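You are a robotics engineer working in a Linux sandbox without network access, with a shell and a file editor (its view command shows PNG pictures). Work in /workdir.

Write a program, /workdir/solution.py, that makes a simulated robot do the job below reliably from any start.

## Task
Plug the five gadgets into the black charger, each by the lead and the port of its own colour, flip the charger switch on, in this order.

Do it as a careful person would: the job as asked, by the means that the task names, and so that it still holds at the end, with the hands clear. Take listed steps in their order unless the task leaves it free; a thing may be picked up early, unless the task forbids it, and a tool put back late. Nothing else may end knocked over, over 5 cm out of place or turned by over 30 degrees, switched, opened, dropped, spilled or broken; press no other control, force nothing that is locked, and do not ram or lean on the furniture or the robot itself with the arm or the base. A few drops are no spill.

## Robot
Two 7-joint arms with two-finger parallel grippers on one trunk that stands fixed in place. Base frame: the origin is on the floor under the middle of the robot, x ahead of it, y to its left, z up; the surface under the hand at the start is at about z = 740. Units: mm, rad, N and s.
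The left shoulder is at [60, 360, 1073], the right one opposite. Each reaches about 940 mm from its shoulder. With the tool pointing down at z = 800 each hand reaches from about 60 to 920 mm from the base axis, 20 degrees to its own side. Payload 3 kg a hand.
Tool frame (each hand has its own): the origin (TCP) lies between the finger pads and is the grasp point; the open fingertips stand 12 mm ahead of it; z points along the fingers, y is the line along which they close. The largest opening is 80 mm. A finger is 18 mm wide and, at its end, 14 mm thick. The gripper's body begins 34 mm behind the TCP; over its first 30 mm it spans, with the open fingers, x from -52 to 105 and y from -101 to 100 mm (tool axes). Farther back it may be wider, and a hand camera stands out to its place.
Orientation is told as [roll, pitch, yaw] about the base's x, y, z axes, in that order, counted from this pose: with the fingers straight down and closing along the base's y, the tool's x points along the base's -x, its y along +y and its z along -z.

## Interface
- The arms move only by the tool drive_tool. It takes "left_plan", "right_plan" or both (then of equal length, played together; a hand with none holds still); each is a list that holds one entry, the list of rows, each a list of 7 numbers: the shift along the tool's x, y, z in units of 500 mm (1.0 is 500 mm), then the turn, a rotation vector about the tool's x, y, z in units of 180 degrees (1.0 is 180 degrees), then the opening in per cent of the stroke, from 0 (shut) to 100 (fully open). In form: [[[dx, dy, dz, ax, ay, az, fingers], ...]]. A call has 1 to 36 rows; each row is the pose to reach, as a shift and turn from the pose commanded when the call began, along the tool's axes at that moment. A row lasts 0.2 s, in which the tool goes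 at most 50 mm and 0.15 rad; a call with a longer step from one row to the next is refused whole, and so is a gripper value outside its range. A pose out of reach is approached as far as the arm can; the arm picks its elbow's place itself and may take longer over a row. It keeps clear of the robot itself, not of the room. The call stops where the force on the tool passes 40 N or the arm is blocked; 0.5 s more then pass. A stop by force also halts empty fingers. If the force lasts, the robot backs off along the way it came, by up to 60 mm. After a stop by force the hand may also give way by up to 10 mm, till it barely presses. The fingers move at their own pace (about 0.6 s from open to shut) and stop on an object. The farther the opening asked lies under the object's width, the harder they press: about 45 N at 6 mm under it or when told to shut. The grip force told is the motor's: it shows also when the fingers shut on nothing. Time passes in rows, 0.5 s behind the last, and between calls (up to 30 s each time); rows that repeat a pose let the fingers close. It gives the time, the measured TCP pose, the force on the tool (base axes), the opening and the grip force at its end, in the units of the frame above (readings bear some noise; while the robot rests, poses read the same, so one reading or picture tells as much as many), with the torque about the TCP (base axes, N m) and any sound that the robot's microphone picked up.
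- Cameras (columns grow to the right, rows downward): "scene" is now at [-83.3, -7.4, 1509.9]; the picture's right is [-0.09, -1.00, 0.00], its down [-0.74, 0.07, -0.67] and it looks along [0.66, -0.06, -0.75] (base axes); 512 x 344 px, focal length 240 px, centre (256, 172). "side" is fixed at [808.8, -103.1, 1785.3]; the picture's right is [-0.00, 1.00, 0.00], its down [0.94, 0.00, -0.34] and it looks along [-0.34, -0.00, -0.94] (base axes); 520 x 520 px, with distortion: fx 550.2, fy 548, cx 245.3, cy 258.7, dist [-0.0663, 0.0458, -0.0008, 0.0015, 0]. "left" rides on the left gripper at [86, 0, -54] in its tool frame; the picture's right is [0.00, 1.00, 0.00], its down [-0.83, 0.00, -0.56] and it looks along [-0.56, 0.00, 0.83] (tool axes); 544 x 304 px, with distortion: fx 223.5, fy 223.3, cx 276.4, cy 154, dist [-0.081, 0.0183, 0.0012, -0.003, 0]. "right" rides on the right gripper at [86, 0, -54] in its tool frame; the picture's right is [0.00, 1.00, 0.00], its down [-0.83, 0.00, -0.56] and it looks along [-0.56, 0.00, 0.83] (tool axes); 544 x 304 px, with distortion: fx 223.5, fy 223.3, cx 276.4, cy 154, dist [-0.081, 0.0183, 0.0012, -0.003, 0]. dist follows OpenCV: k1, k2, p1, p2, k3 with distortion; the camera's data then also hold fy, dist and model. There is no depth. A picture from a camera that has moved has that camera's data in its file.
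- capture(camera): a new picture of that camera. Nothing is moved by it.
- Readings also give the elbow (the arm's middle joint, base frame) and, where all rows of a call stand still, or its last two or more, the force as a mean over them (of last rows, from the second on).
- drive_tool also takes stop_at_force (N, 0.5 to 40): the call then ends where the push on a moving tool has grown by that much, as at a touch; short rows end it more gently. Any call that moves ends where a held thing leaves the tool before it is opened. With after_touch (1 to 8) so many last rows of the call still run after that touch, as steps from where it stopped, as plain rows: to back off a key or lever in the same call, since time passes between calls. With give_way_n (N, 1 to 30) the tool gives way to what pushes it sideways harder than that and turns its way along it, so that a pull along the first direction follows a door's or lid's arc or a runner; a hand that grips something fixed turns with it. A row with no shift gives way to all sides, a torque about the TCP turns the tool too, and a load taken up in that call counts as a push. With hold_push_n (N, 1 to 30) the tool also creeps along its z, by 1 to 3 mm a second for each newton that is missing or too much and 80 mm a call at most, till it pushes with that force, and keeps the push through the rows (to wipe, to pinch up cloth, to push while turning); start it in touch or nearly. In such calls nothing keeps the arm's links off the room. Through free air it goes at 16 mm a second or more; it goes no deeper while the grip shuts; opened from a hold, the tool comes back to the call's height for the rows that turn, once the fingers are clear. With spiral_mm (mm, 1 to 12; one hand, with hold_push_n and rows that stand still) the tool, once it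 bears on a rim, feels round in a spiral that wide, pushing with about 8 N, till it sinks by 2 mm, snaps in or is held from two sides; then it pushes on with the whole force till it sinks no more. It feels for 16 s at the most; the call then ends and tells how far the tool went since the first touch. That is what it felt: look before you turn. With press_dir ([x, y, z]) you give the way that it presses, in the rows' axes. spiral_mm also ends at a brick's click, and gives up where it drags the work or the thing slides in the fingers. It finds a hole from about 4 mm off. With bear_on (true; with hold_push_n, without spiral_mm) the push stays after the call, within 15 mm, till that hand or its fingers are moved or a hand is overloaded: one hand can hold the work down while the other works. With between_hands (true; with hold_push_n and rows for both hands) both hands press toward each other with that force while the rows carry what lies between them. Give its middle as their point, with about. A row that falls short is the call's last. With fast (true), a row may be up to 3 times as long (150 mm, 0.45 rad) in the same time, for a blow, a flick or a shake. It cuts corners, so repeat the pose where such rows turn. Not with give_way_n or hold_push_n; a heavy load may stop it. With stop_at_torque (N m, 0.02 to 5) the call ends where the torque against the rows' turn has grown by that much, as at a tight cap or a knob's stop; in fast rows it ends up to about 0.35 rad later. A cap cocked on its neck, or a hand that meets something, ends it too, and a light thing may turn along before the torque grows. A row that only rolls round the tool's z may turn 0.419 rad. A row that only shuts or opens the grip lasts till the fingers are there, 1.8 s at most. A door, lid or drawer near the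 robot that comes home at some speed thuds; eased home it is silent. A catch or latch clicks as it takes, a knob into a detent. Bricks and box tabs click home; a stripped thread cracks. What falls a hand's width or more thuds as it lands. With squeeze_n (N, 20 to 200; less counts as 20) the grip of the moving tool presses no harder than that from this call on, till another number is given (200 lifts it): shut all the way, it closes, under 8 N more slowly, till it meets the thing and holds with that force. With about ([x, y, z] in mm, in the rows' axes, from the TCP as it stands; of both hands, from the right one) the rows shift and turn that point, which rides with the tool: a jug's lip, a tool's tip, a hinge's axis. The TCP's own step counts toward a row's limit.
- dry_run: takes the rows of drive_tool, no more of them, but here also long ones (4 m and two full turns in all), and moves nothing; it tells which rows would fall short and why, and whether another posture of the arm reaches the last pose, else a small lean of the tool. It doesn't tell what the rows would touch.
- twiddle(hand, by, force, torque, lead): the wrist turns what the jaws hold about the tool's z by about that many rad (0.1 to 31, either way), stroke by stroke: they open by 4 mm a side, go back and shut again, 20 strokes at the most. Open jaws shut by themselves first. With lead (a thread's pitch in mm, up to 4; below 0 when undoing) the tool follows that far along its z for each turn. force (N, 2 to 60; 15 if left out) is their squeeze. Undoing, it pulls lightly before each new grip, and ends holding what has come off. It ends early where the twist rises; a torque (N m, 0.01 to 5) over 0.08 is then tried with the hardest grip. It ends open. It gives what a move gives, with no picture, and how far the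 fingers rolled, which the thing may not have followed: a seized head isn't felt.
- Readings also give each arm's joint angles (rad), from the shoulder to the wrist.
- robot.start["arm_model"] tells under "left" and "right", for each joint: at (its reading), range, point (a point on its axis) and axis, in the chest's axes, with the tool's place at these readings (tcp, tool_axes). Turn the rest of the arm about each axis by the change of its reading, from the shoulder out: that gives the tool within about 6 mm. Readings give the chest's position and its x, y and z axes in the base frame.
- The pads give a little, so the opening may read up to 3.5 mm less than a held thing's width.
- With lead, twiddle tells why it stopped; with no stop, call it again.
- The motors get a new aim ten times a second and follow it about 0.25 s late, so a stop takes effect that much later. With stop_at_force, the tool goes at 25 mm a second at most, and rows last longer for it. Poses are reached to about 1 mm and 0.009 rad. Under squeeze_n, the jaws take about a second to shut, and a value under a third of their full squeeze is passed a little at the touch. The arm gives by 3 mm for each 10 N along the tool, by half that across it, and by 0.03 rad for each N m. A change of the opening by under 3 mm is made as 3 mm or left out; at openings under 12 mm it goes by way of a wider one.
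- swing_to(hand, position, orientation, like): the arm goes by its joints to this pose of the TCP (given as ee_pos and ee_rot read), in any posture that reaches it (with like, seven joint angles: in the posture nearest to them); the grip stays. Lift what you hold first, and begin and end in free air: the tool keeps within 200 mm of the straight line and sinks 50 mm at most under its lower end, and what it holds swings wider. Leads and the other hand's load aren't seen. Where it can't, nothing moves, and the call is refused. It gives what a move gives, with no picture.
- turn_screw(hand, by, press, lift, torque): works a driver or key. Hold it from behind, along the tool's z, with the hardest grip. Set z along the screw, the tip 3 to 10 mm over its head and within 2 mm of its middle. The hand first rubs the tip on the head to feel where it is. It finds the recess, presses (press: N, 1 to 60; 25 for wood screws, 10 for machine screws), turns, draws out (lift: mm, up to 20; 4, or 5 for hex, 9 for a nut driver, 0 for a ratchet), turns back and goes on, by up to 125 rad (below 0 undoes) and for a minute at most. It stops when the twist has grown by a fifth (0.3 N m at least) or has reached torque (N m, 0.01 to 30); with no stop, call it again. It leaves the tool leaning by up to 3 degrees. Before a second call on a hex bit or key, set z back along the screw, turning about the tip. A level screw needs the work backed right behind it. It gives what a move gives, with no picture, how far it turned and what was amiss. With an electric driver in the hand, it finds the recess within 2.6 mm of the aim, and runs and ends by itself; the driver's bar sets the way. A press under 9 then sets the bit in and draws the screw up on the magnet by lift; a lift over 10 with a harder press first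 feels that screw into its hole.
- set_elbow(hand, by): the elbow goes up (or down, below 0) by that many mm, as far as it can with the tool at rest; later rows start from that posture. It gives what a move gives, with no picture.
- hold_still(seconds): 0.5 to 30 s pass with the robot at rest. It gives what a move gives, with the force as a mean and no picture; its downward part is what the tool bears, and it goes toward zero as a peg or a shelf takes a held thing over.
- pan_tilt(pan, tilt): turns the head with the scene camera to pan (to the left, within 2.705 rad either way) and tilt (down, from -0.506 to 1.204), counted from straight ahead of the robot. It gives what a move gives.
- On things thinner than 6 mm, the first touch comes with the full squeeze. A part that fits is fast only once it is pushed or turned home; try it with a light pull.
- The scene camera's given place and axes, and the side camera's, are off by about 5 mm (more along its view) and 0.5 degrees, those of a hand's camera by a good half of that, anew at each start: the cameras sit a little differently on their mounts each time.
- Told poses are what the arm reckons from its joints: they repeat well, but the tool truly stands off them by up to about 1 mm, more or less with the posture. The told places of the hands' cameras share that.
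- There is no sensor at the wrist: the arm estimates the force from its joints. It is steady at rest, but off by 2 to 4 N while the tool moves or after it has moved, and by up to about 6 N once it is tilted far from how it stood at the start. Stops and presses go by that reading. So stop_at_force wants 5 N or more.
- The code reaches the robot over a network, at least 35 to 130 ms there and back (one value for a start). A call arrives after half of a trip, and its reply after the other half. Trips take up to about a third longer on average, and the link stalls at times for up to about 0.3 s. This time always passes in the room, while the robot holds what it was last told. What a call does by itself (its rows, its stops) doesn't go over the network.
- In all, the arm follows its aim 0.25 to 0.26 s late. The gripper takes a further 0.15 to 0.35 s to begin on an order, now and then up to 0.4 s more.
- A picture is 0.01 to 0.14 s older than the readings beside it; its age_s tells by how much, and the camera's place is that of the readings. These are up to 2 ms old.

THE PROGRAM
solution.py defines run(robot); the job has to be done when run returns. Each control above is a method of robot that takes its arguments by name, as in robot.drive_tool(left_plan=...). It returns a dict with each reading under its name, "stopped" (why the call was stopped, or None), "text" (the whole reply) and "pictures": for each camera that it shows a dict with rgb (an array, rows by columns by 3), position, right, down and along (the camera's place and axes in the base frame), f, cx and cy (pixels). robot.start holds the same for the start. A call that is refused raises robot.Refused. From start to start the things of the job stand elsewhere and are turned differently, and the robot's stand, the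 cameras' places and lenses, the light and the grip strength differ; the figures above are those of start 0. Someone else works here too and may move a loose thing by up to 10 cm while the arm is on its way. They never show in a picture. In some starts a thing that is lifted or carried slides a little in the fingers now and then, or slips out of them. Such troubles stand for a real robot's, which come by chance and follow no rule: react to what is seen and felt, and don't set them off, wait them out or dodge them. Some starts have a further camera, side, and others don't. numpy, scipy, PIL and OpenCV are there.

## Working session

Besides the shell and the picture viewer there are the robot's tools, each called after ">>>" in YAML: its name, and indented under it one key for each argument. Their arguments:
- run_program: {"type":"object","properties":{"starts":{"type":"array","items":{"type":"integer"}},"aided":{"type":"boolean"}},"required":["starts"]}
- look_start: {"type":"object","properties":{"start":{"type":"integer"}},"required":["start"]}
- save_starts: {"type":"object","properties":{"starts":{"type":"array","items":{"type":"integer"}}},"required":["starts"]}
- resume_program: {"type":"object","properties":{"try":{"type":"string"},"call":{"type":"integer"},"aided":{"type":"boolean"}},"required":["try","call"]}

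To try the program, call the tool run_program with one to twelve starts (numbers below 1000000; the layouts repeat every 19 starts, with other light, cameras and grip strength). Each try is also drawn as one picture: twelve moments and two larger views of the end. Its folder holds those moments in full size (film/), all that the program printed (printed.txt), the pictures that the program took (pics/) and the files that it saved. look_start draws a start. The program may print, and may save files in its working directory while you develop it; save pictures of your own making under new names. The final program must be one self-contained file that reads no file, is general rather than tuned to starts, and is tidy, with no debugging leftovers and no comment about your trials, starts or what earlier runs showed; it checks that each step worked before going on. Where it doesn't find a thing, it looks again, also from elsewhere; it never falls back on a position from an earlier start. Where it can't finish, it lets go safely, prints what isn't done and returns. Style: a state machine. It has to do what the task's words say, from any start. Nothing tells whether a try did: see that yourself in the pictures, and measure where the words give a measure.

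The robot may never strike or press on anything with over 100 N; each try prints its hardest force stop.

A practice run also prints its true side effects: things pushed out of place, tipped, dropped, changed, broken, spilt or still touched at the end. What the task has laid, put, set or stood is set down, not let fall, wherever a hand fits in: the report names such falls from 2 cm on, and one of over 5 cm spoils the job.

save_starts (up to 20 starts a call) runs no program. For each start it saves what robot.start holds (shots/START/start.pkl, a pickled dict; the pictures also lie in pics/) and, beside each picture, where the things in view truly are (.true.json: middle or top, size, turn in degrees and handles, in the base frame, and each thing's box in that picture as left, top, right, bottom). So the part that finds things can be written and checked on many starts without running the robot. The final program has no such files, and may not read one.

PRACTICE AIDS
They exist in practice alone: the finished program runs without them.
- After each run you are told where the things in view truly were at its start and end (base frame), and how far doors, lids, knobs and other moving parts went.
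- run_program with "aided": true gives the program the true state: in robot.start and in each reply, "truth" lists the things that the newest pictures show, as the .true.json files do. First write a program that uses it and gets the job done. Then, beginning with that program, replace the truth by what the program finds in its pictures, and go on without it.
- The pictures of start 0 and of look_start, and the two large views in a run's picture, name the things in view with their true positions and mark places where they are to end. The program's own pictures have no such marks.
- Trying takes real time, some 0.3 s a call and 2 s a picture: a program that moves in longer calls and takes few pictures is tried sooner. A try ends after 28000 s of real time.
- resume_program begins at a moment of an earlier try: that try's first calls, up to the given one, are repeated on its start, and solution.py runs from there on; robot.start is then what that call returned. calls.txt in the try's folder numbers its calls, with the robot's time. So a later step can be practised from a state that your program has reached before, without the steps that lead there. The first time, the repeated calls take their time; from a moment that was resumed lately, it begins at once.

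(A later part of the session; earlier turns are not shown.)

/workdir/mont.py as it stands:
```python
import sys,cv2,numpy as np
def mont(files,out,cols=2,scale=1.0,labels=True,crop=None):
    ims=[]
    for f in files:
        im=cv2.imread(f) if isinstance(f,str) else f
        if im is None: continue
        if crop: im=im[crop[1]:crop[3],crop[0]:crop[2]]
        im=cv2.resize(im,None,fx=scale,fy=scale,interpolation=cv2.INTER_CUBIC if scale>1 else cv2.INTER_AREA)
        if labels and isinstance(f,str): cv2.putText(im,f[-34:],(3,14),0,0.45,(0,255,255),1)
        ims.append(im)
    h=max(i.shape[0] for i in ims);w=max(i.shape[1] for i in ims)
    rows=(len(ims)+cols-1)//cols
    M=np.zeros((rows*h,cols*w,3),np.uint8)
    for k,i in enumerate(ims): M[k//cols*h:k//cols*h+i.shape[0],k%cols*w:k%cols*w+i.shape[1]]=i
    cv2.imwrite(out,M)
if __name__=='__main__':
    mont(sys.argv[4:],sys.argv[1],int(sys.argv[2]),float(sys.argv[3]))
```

View /workdir/v/a.png

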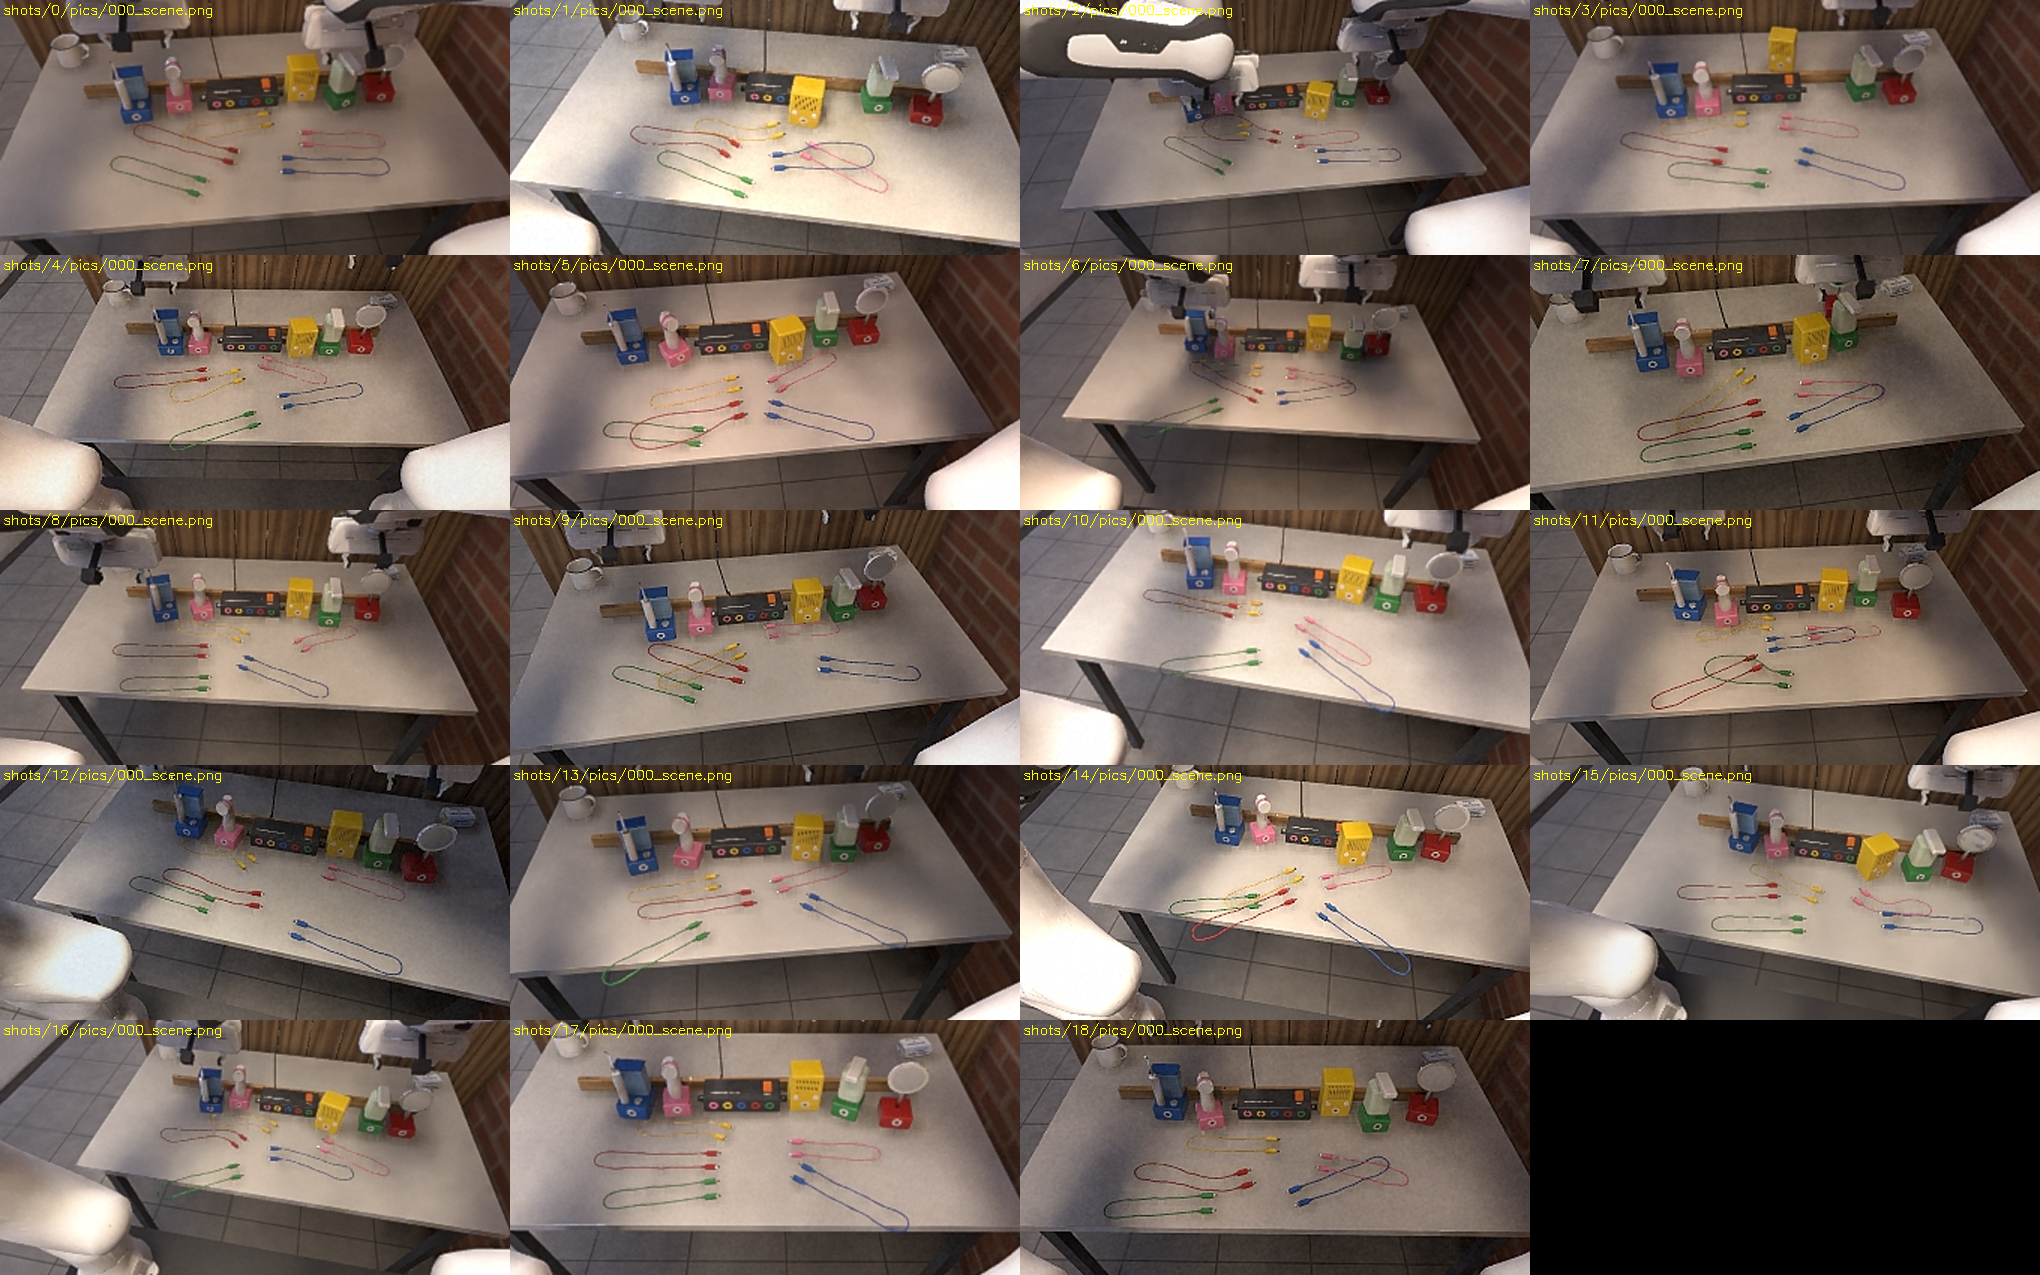

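View /workdir/v/b.png

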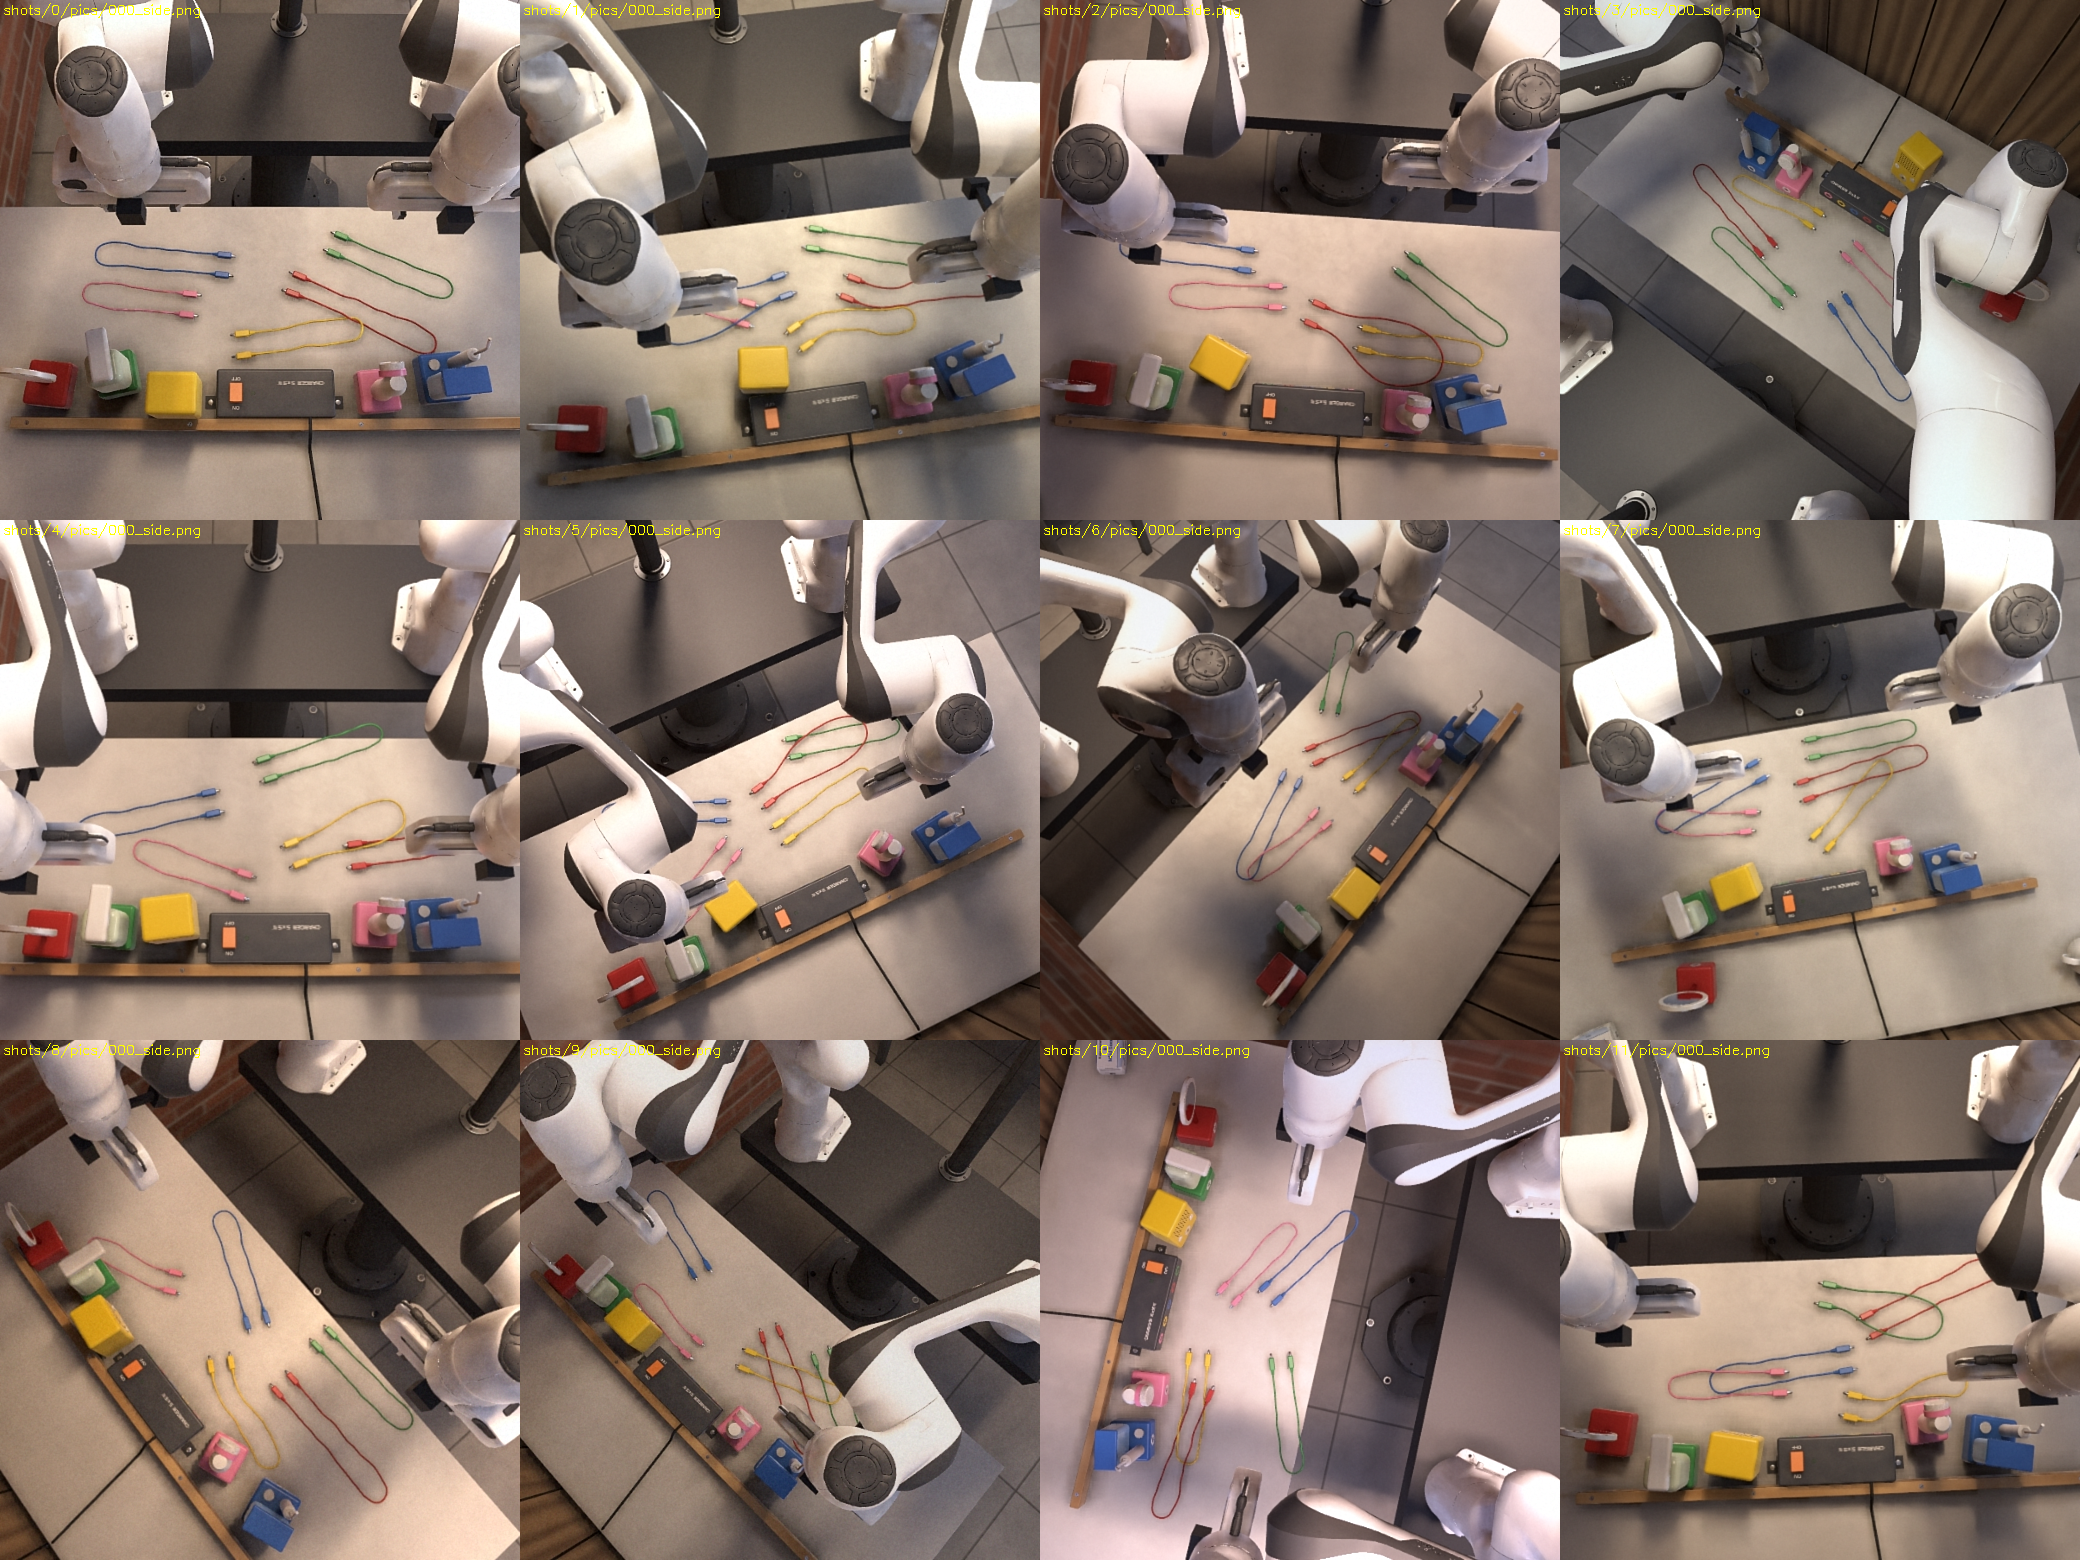

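View /workdir/v/c.png

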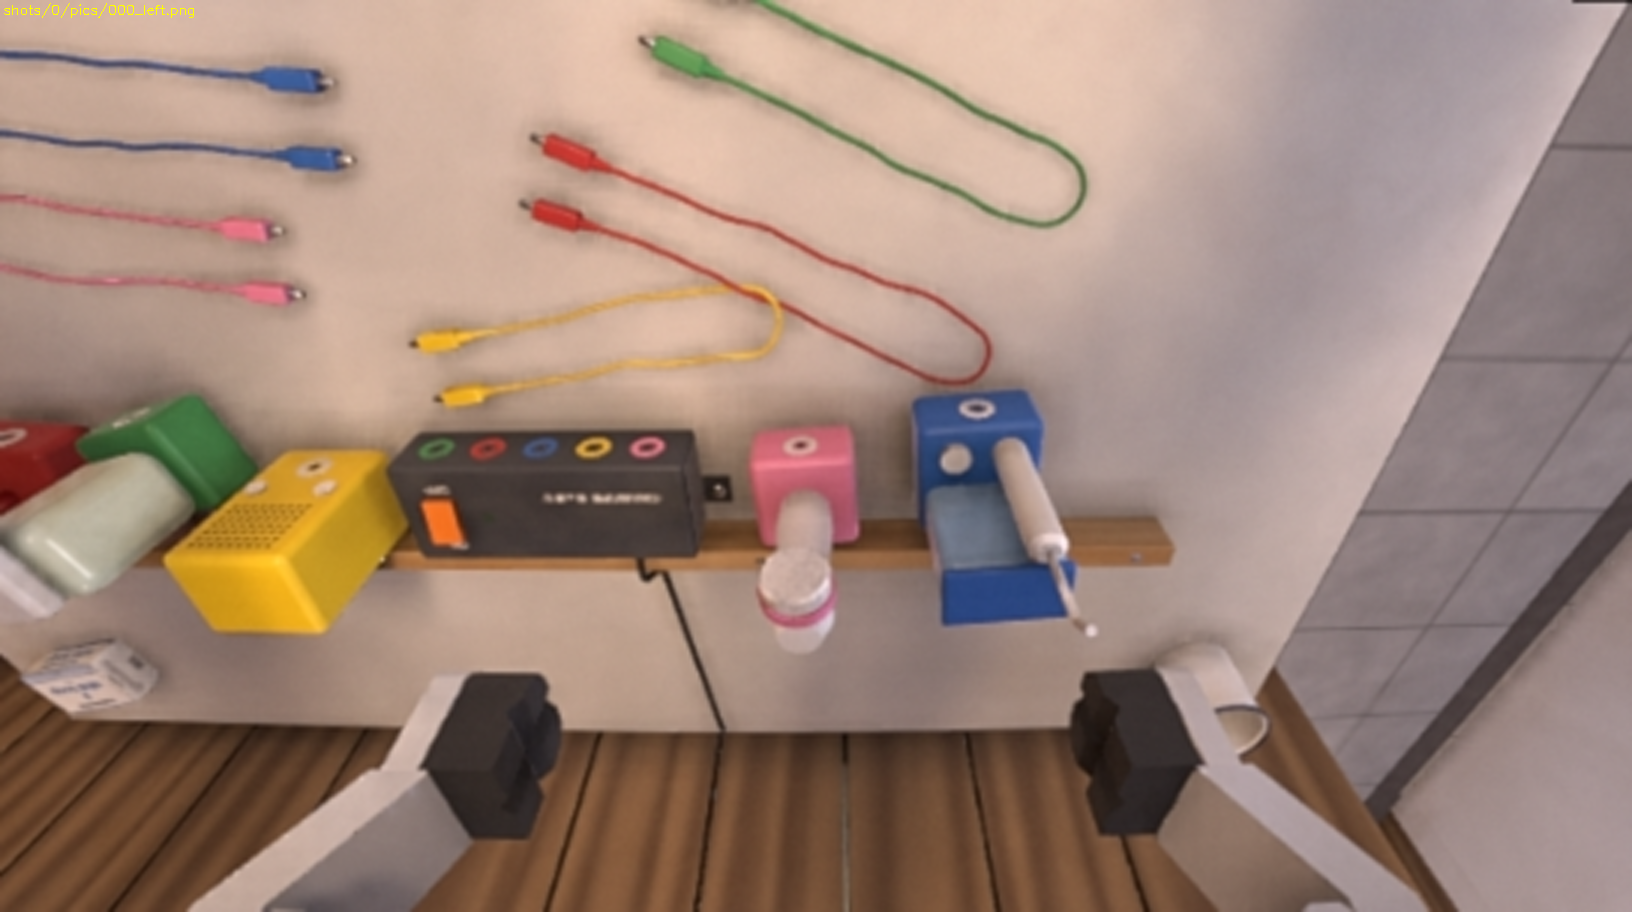

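```bash
cd /workdir; python3 -c "
from mont import *
mont([f'shots/{i}/pics/000_side.png' for i in range(12,19)],'v/b.png',4,1)
import json,glob,pickle
for i in range(19):
    names={}
    for f in glob.glob(f'shots/{i}/pics/*.true.json'):
        for t in json.load(open(f))['things']:
            names[(t['name'],tuple(t['centre']))]=t
    s=pickle.load(open(f'shots/{i}/start.pkl','rb'))
    print(i,s['left_ee_pos'],s['left_ee_rot'],s['right_ee_pos'],s['right_ee_rot'],s['chest position'])
    for k,t in sorted(names.items()):
        if 'lead' in k[0] or 'plug' in k[0]: continue
        print('   ',{a:b for a,b in t.items() if a!='box'})
    print('   ',[(k[0][:3],[int(x) for x in k[1]]) for k in sorted(names) if 'plug' in k[0]])
    print('   ',[(c,p['f'],p['cx'],p['cy'],p['rgb'].shape) for c,p in s['pictures'].items()])
"
```

```text
0 [498.5, 150.5, 1107.9] [0.0, 0.0, 0.0] [470.4, -251.6, 1068.1] [0.0, 0.001, 0.0] [-0.1, 0.1, 1073.0]
    {'name': 'charger switch', 'centre': [707.0, -120.0, 797.0], 'handles': [[716.0, -120.0, 801.0]], 'moves': 'turns', 'axis': [0.0, 1.0, 0.0], 'pivot': [707.0, -120.0, 794.0], 'now': -9.0, 'shut_open': [-9.0, 9.0]}
    [('blu', [430, -145, 746]), ('blu', [472, -150, 746]), ('gre', [389, 91, 746]), ('gre', [427, 74, 746]), ('pin', [512, -212, 746]), ('pin', [553, -217, 746]), ('red', [475, 4, 746]), ('red', [510, -11, 746]), ('yel', [591, -109, 746]), ('yel', [632, -106, 746])]
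    [('scene', 239.5, 256.0, 172.0, (344, 512, 3)), ('right', 223.5, 276.4, 154.0, (304, 544, 3)), ('left', 223.5, 276.4, 154.0, (304, 544, 3)), ('side', 550.2, 245.3, 258.7, (520, 520, 3))]
1 [560.1, 269.2, 1092.6] [-0.002, 0.0, -0.002] [561.9, -144.9, 1100.8] [-0.002, 0.0, 0.0] [0.2, 0.1, 1072.9]
    {'name': 'charger switch', 'centre': [707.0, -20.0, 797.0], 'handles': [[716.0, -20.0, 801.0]], 'moves': 'turns', 'axis': [0.0, 1.0, 0.0], 'pivot': [707.0, -20.0, 794.0], 'now': -9.0, 'shut_open': [-9.0, 9.0]}
    [('blu', [440, 30, 746]), ('blu', [481, 40, 746]), ('gre', [353, 119, 746]), ('gre', [393, 107, 746]), ('pin', [485, -34, 746]), ('pin', [523, -51, 746]), ('red', [465, 176, 746]), ('red', [501, 156, 746]), ('yel', [544, 45, 746]), ('yel', [581, 64, 746])]
    [('scene', 240.9, 256.0, 172.0, (344, 512, 3)), ('right', 223.5, 276.4, 154.0, (304, 544, 3)), ('left', 223.5, 276.4, 154.0, (304, 544, 3)), ('side', 559.9, 245.3, 258.7, (520, 520, 3))]
2 [404.8, 68.4, 1078.2] [0.0, 0.002, 0.002] [506.2, -331.3, 1093.2] [0.002, -0.001, -0.002] [-0.1, 0.1, 1072.9]
    {'name': 'charger switch', 'centre': [757.0, -170.0, 797.0], 'handles': [[766.0, -170.0, 801.0]], 'moves': 'turns', 'axis': [0.0, 1.0, 0.0], 'pivot': [757.0, -170.0, 794.0], 'now': -9.0, 'shut_open': [-9.0, 9.0]}
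    [('blu', [454, -237, 746]), ('blu', [496, -240, 746]), ('gre', [448, 98, 746]), ('gre', [482, 73, 746]), ('pin', [523, -176, 746]), ('pin', [565, -174, 746]), ('red', [554, -87, 746]), ('red', [593, -101, 746]), ('yel', [597, 13, 746]), ('yel', [638, 6, 746])]
    [('scene', 193.4, 256.0, 172.0, (344, 512, 3)), ('right', 223.5, 276.4, 154.0, (304, 544, 3)), ('left', 223.5, 276.4, 154.0, (304, 544, 3)), ('side', 552.8, 245.3, 258.7, (520, 520, 3))]
3 [590.2, 273.0, 1145.0] [0.0, 0.0, 0.0] [597.3, -226.6, 1070.8] [0.0, 0.0, 0.0] [-0.0, 0.2, 1072.9]
    {'name': 'charger switch', 'centre': [707.0, -70.0, 797.0], 'handles': [[716.0, -70.0, 801.0]], 'moves': 'turns', 'axis': [0.0, 1.0, 0.0], 'pivot': [707.0, -70.0, 794.0], 'now': -9.0, 'shut_open': [-9.0, 9.0]}
    [('blu', [438, -91, 746]), ('blu', [477, -107, 746]), ('gre', [375, 24, 746]), ('gre', [417, 17, 746]), ('pin', [562, -48, 746]), ('pin', [603, -57, 746]), ('red', [450, 133, 746]), ('red', [491, 122, 746]), ('yel', [579, 76, 746]), ('yel', [621, 75, 746])]
    [('scene', 233.5, 256.0, 172.0, (344, 512, 3)), ('right', 223.5, 276.4, 154.0, (304, 544, 3)), ('left', 223.5, 276.4, 154.0, (304, 544, 3)), ('side', 463.2, 245.3, 258.7, (520, 520, 3))]
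4 [548.2, 257.6, 1051.1] [0.0, -0.002, 0.0] [571.1, -293.1, 1117.0] [0.0, 0.0, -0.002] [0.1, -0.1, 1073.0]
    {'name': 'charger switch', 'centre': [657.0, -70.0, 797.0], 'handles': [[666.0, -70.0, 801.0]], 'moves': 'turns', 'axis': [0.0, 1.0, 0.0], 'pivot': [657.0, -70.0, 794.0], 'now': -9.0, 'shut_open': [-9.0, 9.0]}
    [('blu', [385, -112, 746]), ('blu', [426, -103, 746]), ('gre', [317, -6, 746]), ('gre', [356, 7, 746]), ('pin', [540, -43, 746]), ('pin', [580, -57, 746]), ('red', [485, 162, 746]), ('red', [527, 167, 746]), ('yel', [483, 44, 746]), ('yel', [521, 60, 746])]
    [('scene', 191.3, 256.0, 172.0, (344, 512, 3)), ('right', 223.5, 276.4, 154.0, (304, 544, 3)), ('left', 223.5, 276.4, 154.0, (304, 544, 3)), ('side', 579.2, 245.3, 258.7, (520, 520, 3))]
5 [574.0, 209.2, 1151.8] [0.0, 0.0, 0.0] [607.3, -233.5, 1108.1] [0.003, 0.002, -0.005] [-0.1, 0.1, 1073.1]
    {'name': 'charger switch', 'centre': [707.0, -70.0, 797.0], 'handles': [[716.0, -70.0, 801.0]], 'moves': 'turns', 'axis': [0.0, 1.0, 0.0], 'pivot': [707.0, -70.0, 794.0], 'now': -9.0, 'shut_open': [-9.0, 9.0]}
    [('blu', [422, -85, 746]), ('blu', [461, -102, 746]), ('gre', [359, 116, 746]), ('gre', [400, 107, 746]), ('pin', [508, -123, 746]), ('pin', [545, -103, 746]), ('red', [430, 1, 746]), ('red', [470, 11, 746]), ('yel', [519, 9, 746]), ('yel', [561, 17, 746])]
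    [('scene', 229.9, 256.0, 172.0, (344, 512, 3)), ('right', 223.5, 276.4, 154.0, (304, 544, 3)), ('left', 223.5, 276.4, 154.0, (304, 544, 3)), ('side', 673.7, 245.3, 258.7, (520, 520, 3))]
6 [560.7, 247.2, 1052.4] [0.0, 0.0, 0.002] [528.6, -122.9, 1132.1] [0.0, 0.0, 0.0] [-0.0, -0.0, 1073.1]
    {'name': 'charger switch', 'centre': [807.0, -20.0, 797.0], 'handles': [[816.0, -20.0, 801.0]], 'moves': 'turns', 'axis': [0.0, 1.0, 0.0], 'pivot': [807.0, -20.0, 794.0], 'now': -9.0, 'shut_open': [-9.0, 9.0]}
    [('blu', [517, -3, 746]), ('blu', [558, 7, 746]), ('gre', [472, 209, 746]), ('gre', [509, 228, 746]), ('pin', [633, -28, 746]), ('pin', [674, -31, 746]), ('red', [522, 99, 746]), ('red', [560, 82, 746]), ('yel', [637, 102, 746]), ('yel', [677, 96, 746])]
    [('scene', 194.5, 256.0, 172.0, (344, 512, 3)), ('right', 223.5, 276.4, 154.0, (304, 544, 3)), ('left', 223.5, 276.4, 154.0, (304, 544, 3)), ('side', 458.7, 245.3, 258.7, (520, 520, 3))]
7 [499.5, 188.2, 1139.5] [0.0, 0.0, 0.0] [548.5, -233.2, 1087.0] [0.0, 0.0, 0.0] [0.1, 0.1, 1073.1]
    {'name': 'charger switch', 'centre': [807.0, -120.0, 797.0], 'handles': [[816.0, -120.0, 801.0]], 'moves': 'turns', 'axis': [0.0, 1.0, 0.0], 'pivot': [807.0, -120.0, 794.0], 'now': -9.0, 'shut_open': [-9.0, 9.0]}
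    [('blu', [488, -151, 746]), ('blu', [528, -138, 746]), ('gre', [455, -10, 746]), ('gre', [497, -9, 746]), ('pin', [596, -173, 746]), ('pin', [638, -191, 746]), ('red', [548, -45, 746]), ('red', [589, -38, 746]), ('yel', [670, -37, 746]), ('yel', [702, -11, 746])]
    [('scene', 262.9, 256.0, 172.0, (344, 512, 3)), ('right', 223.5, 276.4, 154.0, (304, 544, 3)), ('left', 223.5, 276.4, 154.0, (304, 544, 3)), ('side', 503.5, 245.3, 258.7, (520, 520, 3))]
8 [473.1, 316.4, 1110.9] [0.0, 0.0, 0.002] [598.2, -242.8, 1085.5] [0.0, -0.002, 0.002] [0.0, 0.1, 1073.0]
    {'name': 'charger switch', 'centre': [807.0, -20.0, 797.0], 'handles': [[816.0, -20.0, 801.0]], 'moves': 'turns', 'axis': [0.0, 1.0, 0.0], 'pivot': [807.0, -20.0, 794.0], 'now': -9.0, 'shut_open': [-9.0, 9.0]}
    [('blu', [529, 57, 746]), ('blu', [568, 41, 746]), ('gre', [445, 168, 746]), ('gre', [487, 170, 746]), ('pin', [617, -141, 746]), ('pin', [651, -116, 746]), ('red', [569, 190, 746]), ('red', [611, 191, 746]), ('yel', [645, 85, 746]), ('yel', [682, 65, 746])]
    [('scene', 213.8, 256.0, 172.0, (344, 512, 3)), ('right', 223.5, 276.4, 154.0, (304, 544, 3)), ('left', 223.5, 276.4, 154.0, (304, 544, 3)), ('side', 525.3, 245.3, 258.7, (520, 520, 3))]
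9 [643.0, 196.5, 1061.0] [0.0, 0.0, 0.0] [590.7, -300.1, 1152.3] [0.0, 0.001, -0.002] [-0.1, 0.1, 1072.8]
    {'name': 'charger switch', 'centre': [757.0, -170.0, 797.0], 'handles': [[766.0, -170.0, 801.0]], 'moves': 'turns', 'axis': [0.0, 1.0, 0.0], 'pivot': [757.0, -170.0, 794.0], 'now': -9.0, 'shut_open': [-9.0, 9.0]}
    [('blu', [494, -279, 746]), ('blu', [535, -290, 746]), ('gre', [449, 94, 746]), ('gre', [486, 75, 746]), ('pin', [643, -160, 746]), ('pin', [685, -156, 746]), ('red', [492, -34, 746]), ('red', [531, -53, 746]), ('yel', [576, -47, 747]), ('yel', [615, -31, 746])]
    [('scene', 234.1, 256.0, 172.0, (344, 512, 3)), ('right', 223.5, 276.4, 154.0, (304, 544, 3)), ('left', 223.5, 276.4, 154.0, (304, 544, 3)), ('side', 455.4, 245.3, 258.7, (520, 520, 3))]
10 [509.1, 392.3, 1159.2] [0.0, 0.002, 0.0] [524.8, -174.0, 1126.9] [-0.002, 0.0, -0.002] [0.0, -0.0, 1072.9]
    {'name': 'charger switch', 'centre': [807.0, 30.0, 797.0], 'handles': [[816.0, 30.0, 801.0]], 'moves': 'turns', 'axis': [0.0, 1.0, 0.0], 'pivot': [807.0, 30.0, 794.0], 'now': -9.0, 'shut_open': [-9.0, 9.0]}
    [('blu', [536, 37, 746]), ('blu', [571, 14, 746]), ('gre', [477, 165, 746]), ('gre', [517, 178, 746]), ('pin', [624, 58, 746]), ('pin', [661, 37, 746]), ('red', [635, 275, 746]), ('red', [675, 270, 746]), ('yel', [656, 201, 746]), ('yel', [698, 207, 746])]
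    [('scene', 240.1, 256.0, 172.0, (344, 512, 3)), ('right', 223.5, 276.4, 154.0, (304, 544, 3)), ('left', 223.5, 276.4, 154.0, (304, 544, 3)), ('side', 511.3, 245.3, 258.7, (520, 520, 3))]
11 [626.6, 173.7, 1090.8] [-0.002, 0.002, 0.005] [536.0, -326.9, 1101.4] [0.0, -0.002, 0.002] [-0.1, 0.1, 1073.0]
    {'name': 'charger switch', 'centre': [757.0, -120.0, 797.0], 'handles': [[766.0, -120.0, 801.0]], 'moves': 'turns', 'axis': [0.0, 1.0, 0.0], 'pivot': [757.0, -120.0, 794.0], 'now': -9.0, 'shut_open': [-9.0, 9.0]}
    [('blu', [553, -25, 746]), ('blu', [595, -22, 746]), ('gre', [426, -44, 746]), ('gre', [466, -55, 746]), ('pin', [592, -152, 746]), ('pin', [632, -148, 746]), ('red', [488, 25, 746]), ('red', [527, 42, 746]), ('yel', [643, -6, 746]), ('yel', [683, -17, 746])]
    [('scene', 226.3, 256.0, 172.0, (344, 512, 3)), ('right', 223.5, 276.4, 154.0, (304, 544, 3)), ('left', 223.5, 276.4, 154.0, (304, 544, 3)), ('side', 564.6, 245.3, 258.7, (520, 520, 3))]
12 [495.1, 407.1, 1109.0] [0.0, 0.0, 0.0] [612.4, -178.2, 1057.3] [0.0, 0.0, 0.0] [0.1, -0.1, 1072.8]
    {'name': 'charger switch', 'centre': [707.0, 30.0, 797.0], 'handles': [[716.0, 30.0, 801.0]], 'moves': 'turns', 'axis': [0.0, 1.0, 0.0], 'pivot': [707.0, 30.0, 794.0], 'now': -9.0, 'shut_open': [-9.0, 9.0]}
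    [('blu', [369, 11, 746]), ('blu', [411, 3, 746]), ('gre', [391, 269, 746]), ('gre', [433, 263, 746]), ('pin', [586, -52, 746]), ('pin', [627, -59, 746]), ('red', [439, 137, 746]), ('red', [480, 141, 746]), ('yel', [572, 207, 746]), ('yel', [606, 182, 746])]
    [('scene', 225.2, 256.0, 172.0, (344, 512, 3)), ('right', 223.5, 276.4, 154.0, (304, 544, 3)), ('left', 223.5, 276.4, 154.0, (304, 544, 3)), ('side', 502.7, 245.3, 258.7, (520, 520, 3))]
13 [644.4, 226.1, 1111.3] [0.0, 0.0, 0.002] [543.7, -210.3, 1142.5] [0.0, 0.0, 0.0] [0.0, 0.0, 1073.1]
    {'name': 'charger switch', 'centre': [807.0, -120.0, 797.0], 'handles': [[816.0, -120.0, 801.0]], 'moves': 'turns', 'axis': [0.0, 1.0, 0.0], 'pivot': [807.0, -120.0, 794.0], 'now': -9.0, 'shut_open': [-9.0, 9.0]}
    [('blu', [548, -196, 746]), ('blu', [582, -221, 746]), ('gre', [478, 84, 746]), ('gre', [515, 103, 746]), ('pin', [617, -142, 746]), ('pin', [657, -130, 746]), ('red', [575, -40, 746]), ('red', [616, -37, 746]), ('yel', [643, 52, 746]), ('yel', [684, 58, 746])]
    [('scene', 251.9, 256.0, 172.0, (344, 512, 3)), ('right', 223.5, 276.4, 154.0, (304, 544, 3)), ('left', 223.5, 276.4, 154.0, (304, 544, 3)), ('side', 527.0, 245.3, 258.7, (520, 520, 3))]
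14 [638.6, 276.5, 1139.1] [0.0, 0.0, 0.002] [602.0, -176.7, 1150.5] [0.001, 0.0, 0.0] [0.0, 0.1, 1073.0]
    {'name': 'charger switch', 'centre': [757.0, -70.0, 797.0], 'handles': [[766.0, -70.0, 801.0]], 'moves': 'turns', 'axis': [0.0, 1.0, 0.0], 'pivot': [757.0, -70.0, 794.0], 'now': -9.0, 'shut_open': [-9.0, 9.0]}
    [('blu', [429, -44, 746]), ('blu', [465, -66, 746]), ('gre', [432, 155, 746]), ('gre', [467, 169, 746]), ('pin', [542, -62, 746]), ('pin', [580, -44, 746]), ('red', [465, 56, 746]), ('red', [499, 80, 746]), ('yel', [554, 43, 746]), ('yel', [585, 71, 746])]
    [('scene', 213.3, 256.0, 172.0, (344, 512, 3)), ('right', 223.5, 276.4, 154.0, (304, 544, 3)), ('left', 223.5, 276.4, 154.0, (304, 544, 3)), ('side', 496.0, 245.3, 258.7, (520, 520, 3))]
15 [462.9, 241.7, 1155.8] [0.0, 0.0, 0.002] [557.5, -248.7, 1052.9] [0.0, 0.0, 0.001] [-0.0, -0.0, 1073.0]
    {'name': 'charger switch', 'centre': [657.0, -70.0, 797.0], 'handles': [[666.0, -70.0, 801.0]], 'moves': 'turns', 'axis': [0.0, 1.0, 0.0], 'pivot': [657.0, -70.0, 794.0], 'now': -9.0, 'shut_open': [-9.0, 9.0]}
    [('blu', [397, -201, 746]), ('blu', [438, -196, 746]), ('gre', [334, 48, 746]), ('gre', [375, 54, 746]), ('pin', [466, -109, 746]), ('pin', [502, -131, 746]), ('red', [436, 140, 746]), ('red', [477, 148, 746]), ('yel', [445, 21, 746]), ('yel', [486, 12, 746])]
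    [('scene', 206.4, 256.0, 172.0, (344, 512, 3)), ('right', 223.5, 276.4, 154.0, (304, 544, 3)), ('left', 223.5, 276.4, 154.0, (304, 544, 3)), ('side', 541.5, 245.3, 258.7, (520, 520, 3))]
16 [504.9, 238.4, 1066.1] [0.0, 0.0, 0.002] [494.9, -226.8, 1113.4] [0.0, -0.001, 0.002] [0.0, -0.0, 1072.9]
    {'name': 'charger switch', 'centre': [707.0, -70.0, 797.0], 'handles': [[716.0, -70.0, 801.0]], 'moves': 'turns', 'axis': [0.0, 1.0, 0.0], 'pivot': [707.0, -70.0, 794.0], 'now': -9.0, 'shut_open': [-9.0, 9.0]}
    [('blu', [455, 23, 746]), ('blu', [496, 28, 746]), ('gre', [365, 130, 746]), ('gre', [402, 149, 746]), ('pin', [520, -135, 746]), ('pin', [560, -148, 746]), ('red', [488, 161, 746]), ('red', [524, 139, 746]), ('yel', [570, 65, 746]), ('yel', [606, 44, 746])]
    [('scene', 191.3, 256.0, 172.0, (344, 512, 3)), ('right', 223.5, 276.4, 154.0, (304, 544, 3)), ('left', 223.5, 276.4, 154.0, (304, 544, 3)), ('side', 476.0, 245.3, 258.7, (520, 520, 3))]
17 [510.8, 268.5, 1123.4] [0.0, 0.0, 0.0] [650.7, -166.0, 1051.1] [0.0, 0.002, -0.002] [0.0, -0.1, 1072.9]
    {'name': 'charger switch', 'centre': [707.0, -20.0, 797.0], 'handles': [[716.0, -20.0, 801.0]], 'moves': 'turns', 'axis': [0.0, 1.0, 0.0], 'pivot': [707.0, -20.0, 794.0], 'now': -9.0, 'shut_open': [-9.0, 9.0]}
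    [('blu', [437, -92, 746]), ('blu', [473, -114, 746]), ('gre', [390, 113, 746]), ('gre', [431, 118, 746]), ('pin', [513, -92, 746]), ('pin', [555, -94, 746]), ('red', [474, 121, 746]), ('red', [516, 120, 746]), ('yel', [570, 105, 746]), ('yel', [609, 90, 746])]
    [('scene', 257.0, 256.0, 172.0, (344, 512, 3)), ('right', 223.5, 276.4, 154.0, (304, 544, 3)), ('left', 223.5, 276.4, 154.0, (304, 544, 3)), ('side', 516.9, 245.3, 258.7, (520, 520, 3))]
18 [632.5, 221.2, 1053.3] [0.0, 0.0, 0.0] [614.8, -266.9, 1089.0] [0.0, 0.0, 0.0] [0.0, -0.1, 1073.0]
    {'name': 'charger switch', 'centre': [707.0, -70.0, 797.0], 'handles': [[716.0, -70.0, 801.0]], 'moves': 'turns', 'axis': [0.0, 1.0, 0.0], 'pivot': [707.0, -70.0, 794.0], 'now': -9.0, 'shut_open': [-9.0, 9.0]}
    [('blu', [387, -72, 746]), ('blu', [423, -51, 746]), ('gre', [361, 157, 746]), ('gre', [403, 160, 746]), ('pin', [488, -127, 746]), ('pin', [529, -139, 746]), ('red', [435, 66, 746]), ('red', [474, 81, 746]), ('yel', [545, 9, 746]), ('yel', [587, 7, 746])]
    [('scene', 243.1, 256.0, 172.0, (344, 512, 3)), ('right', 223.5, 276.4, 154.0, (304, 544, 3)), ('left', 223.5, 276.4, 154.0, (304, 544, 3)), ('side', 557.8, 245.3, 258.7, (520, 520, 3))]
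```

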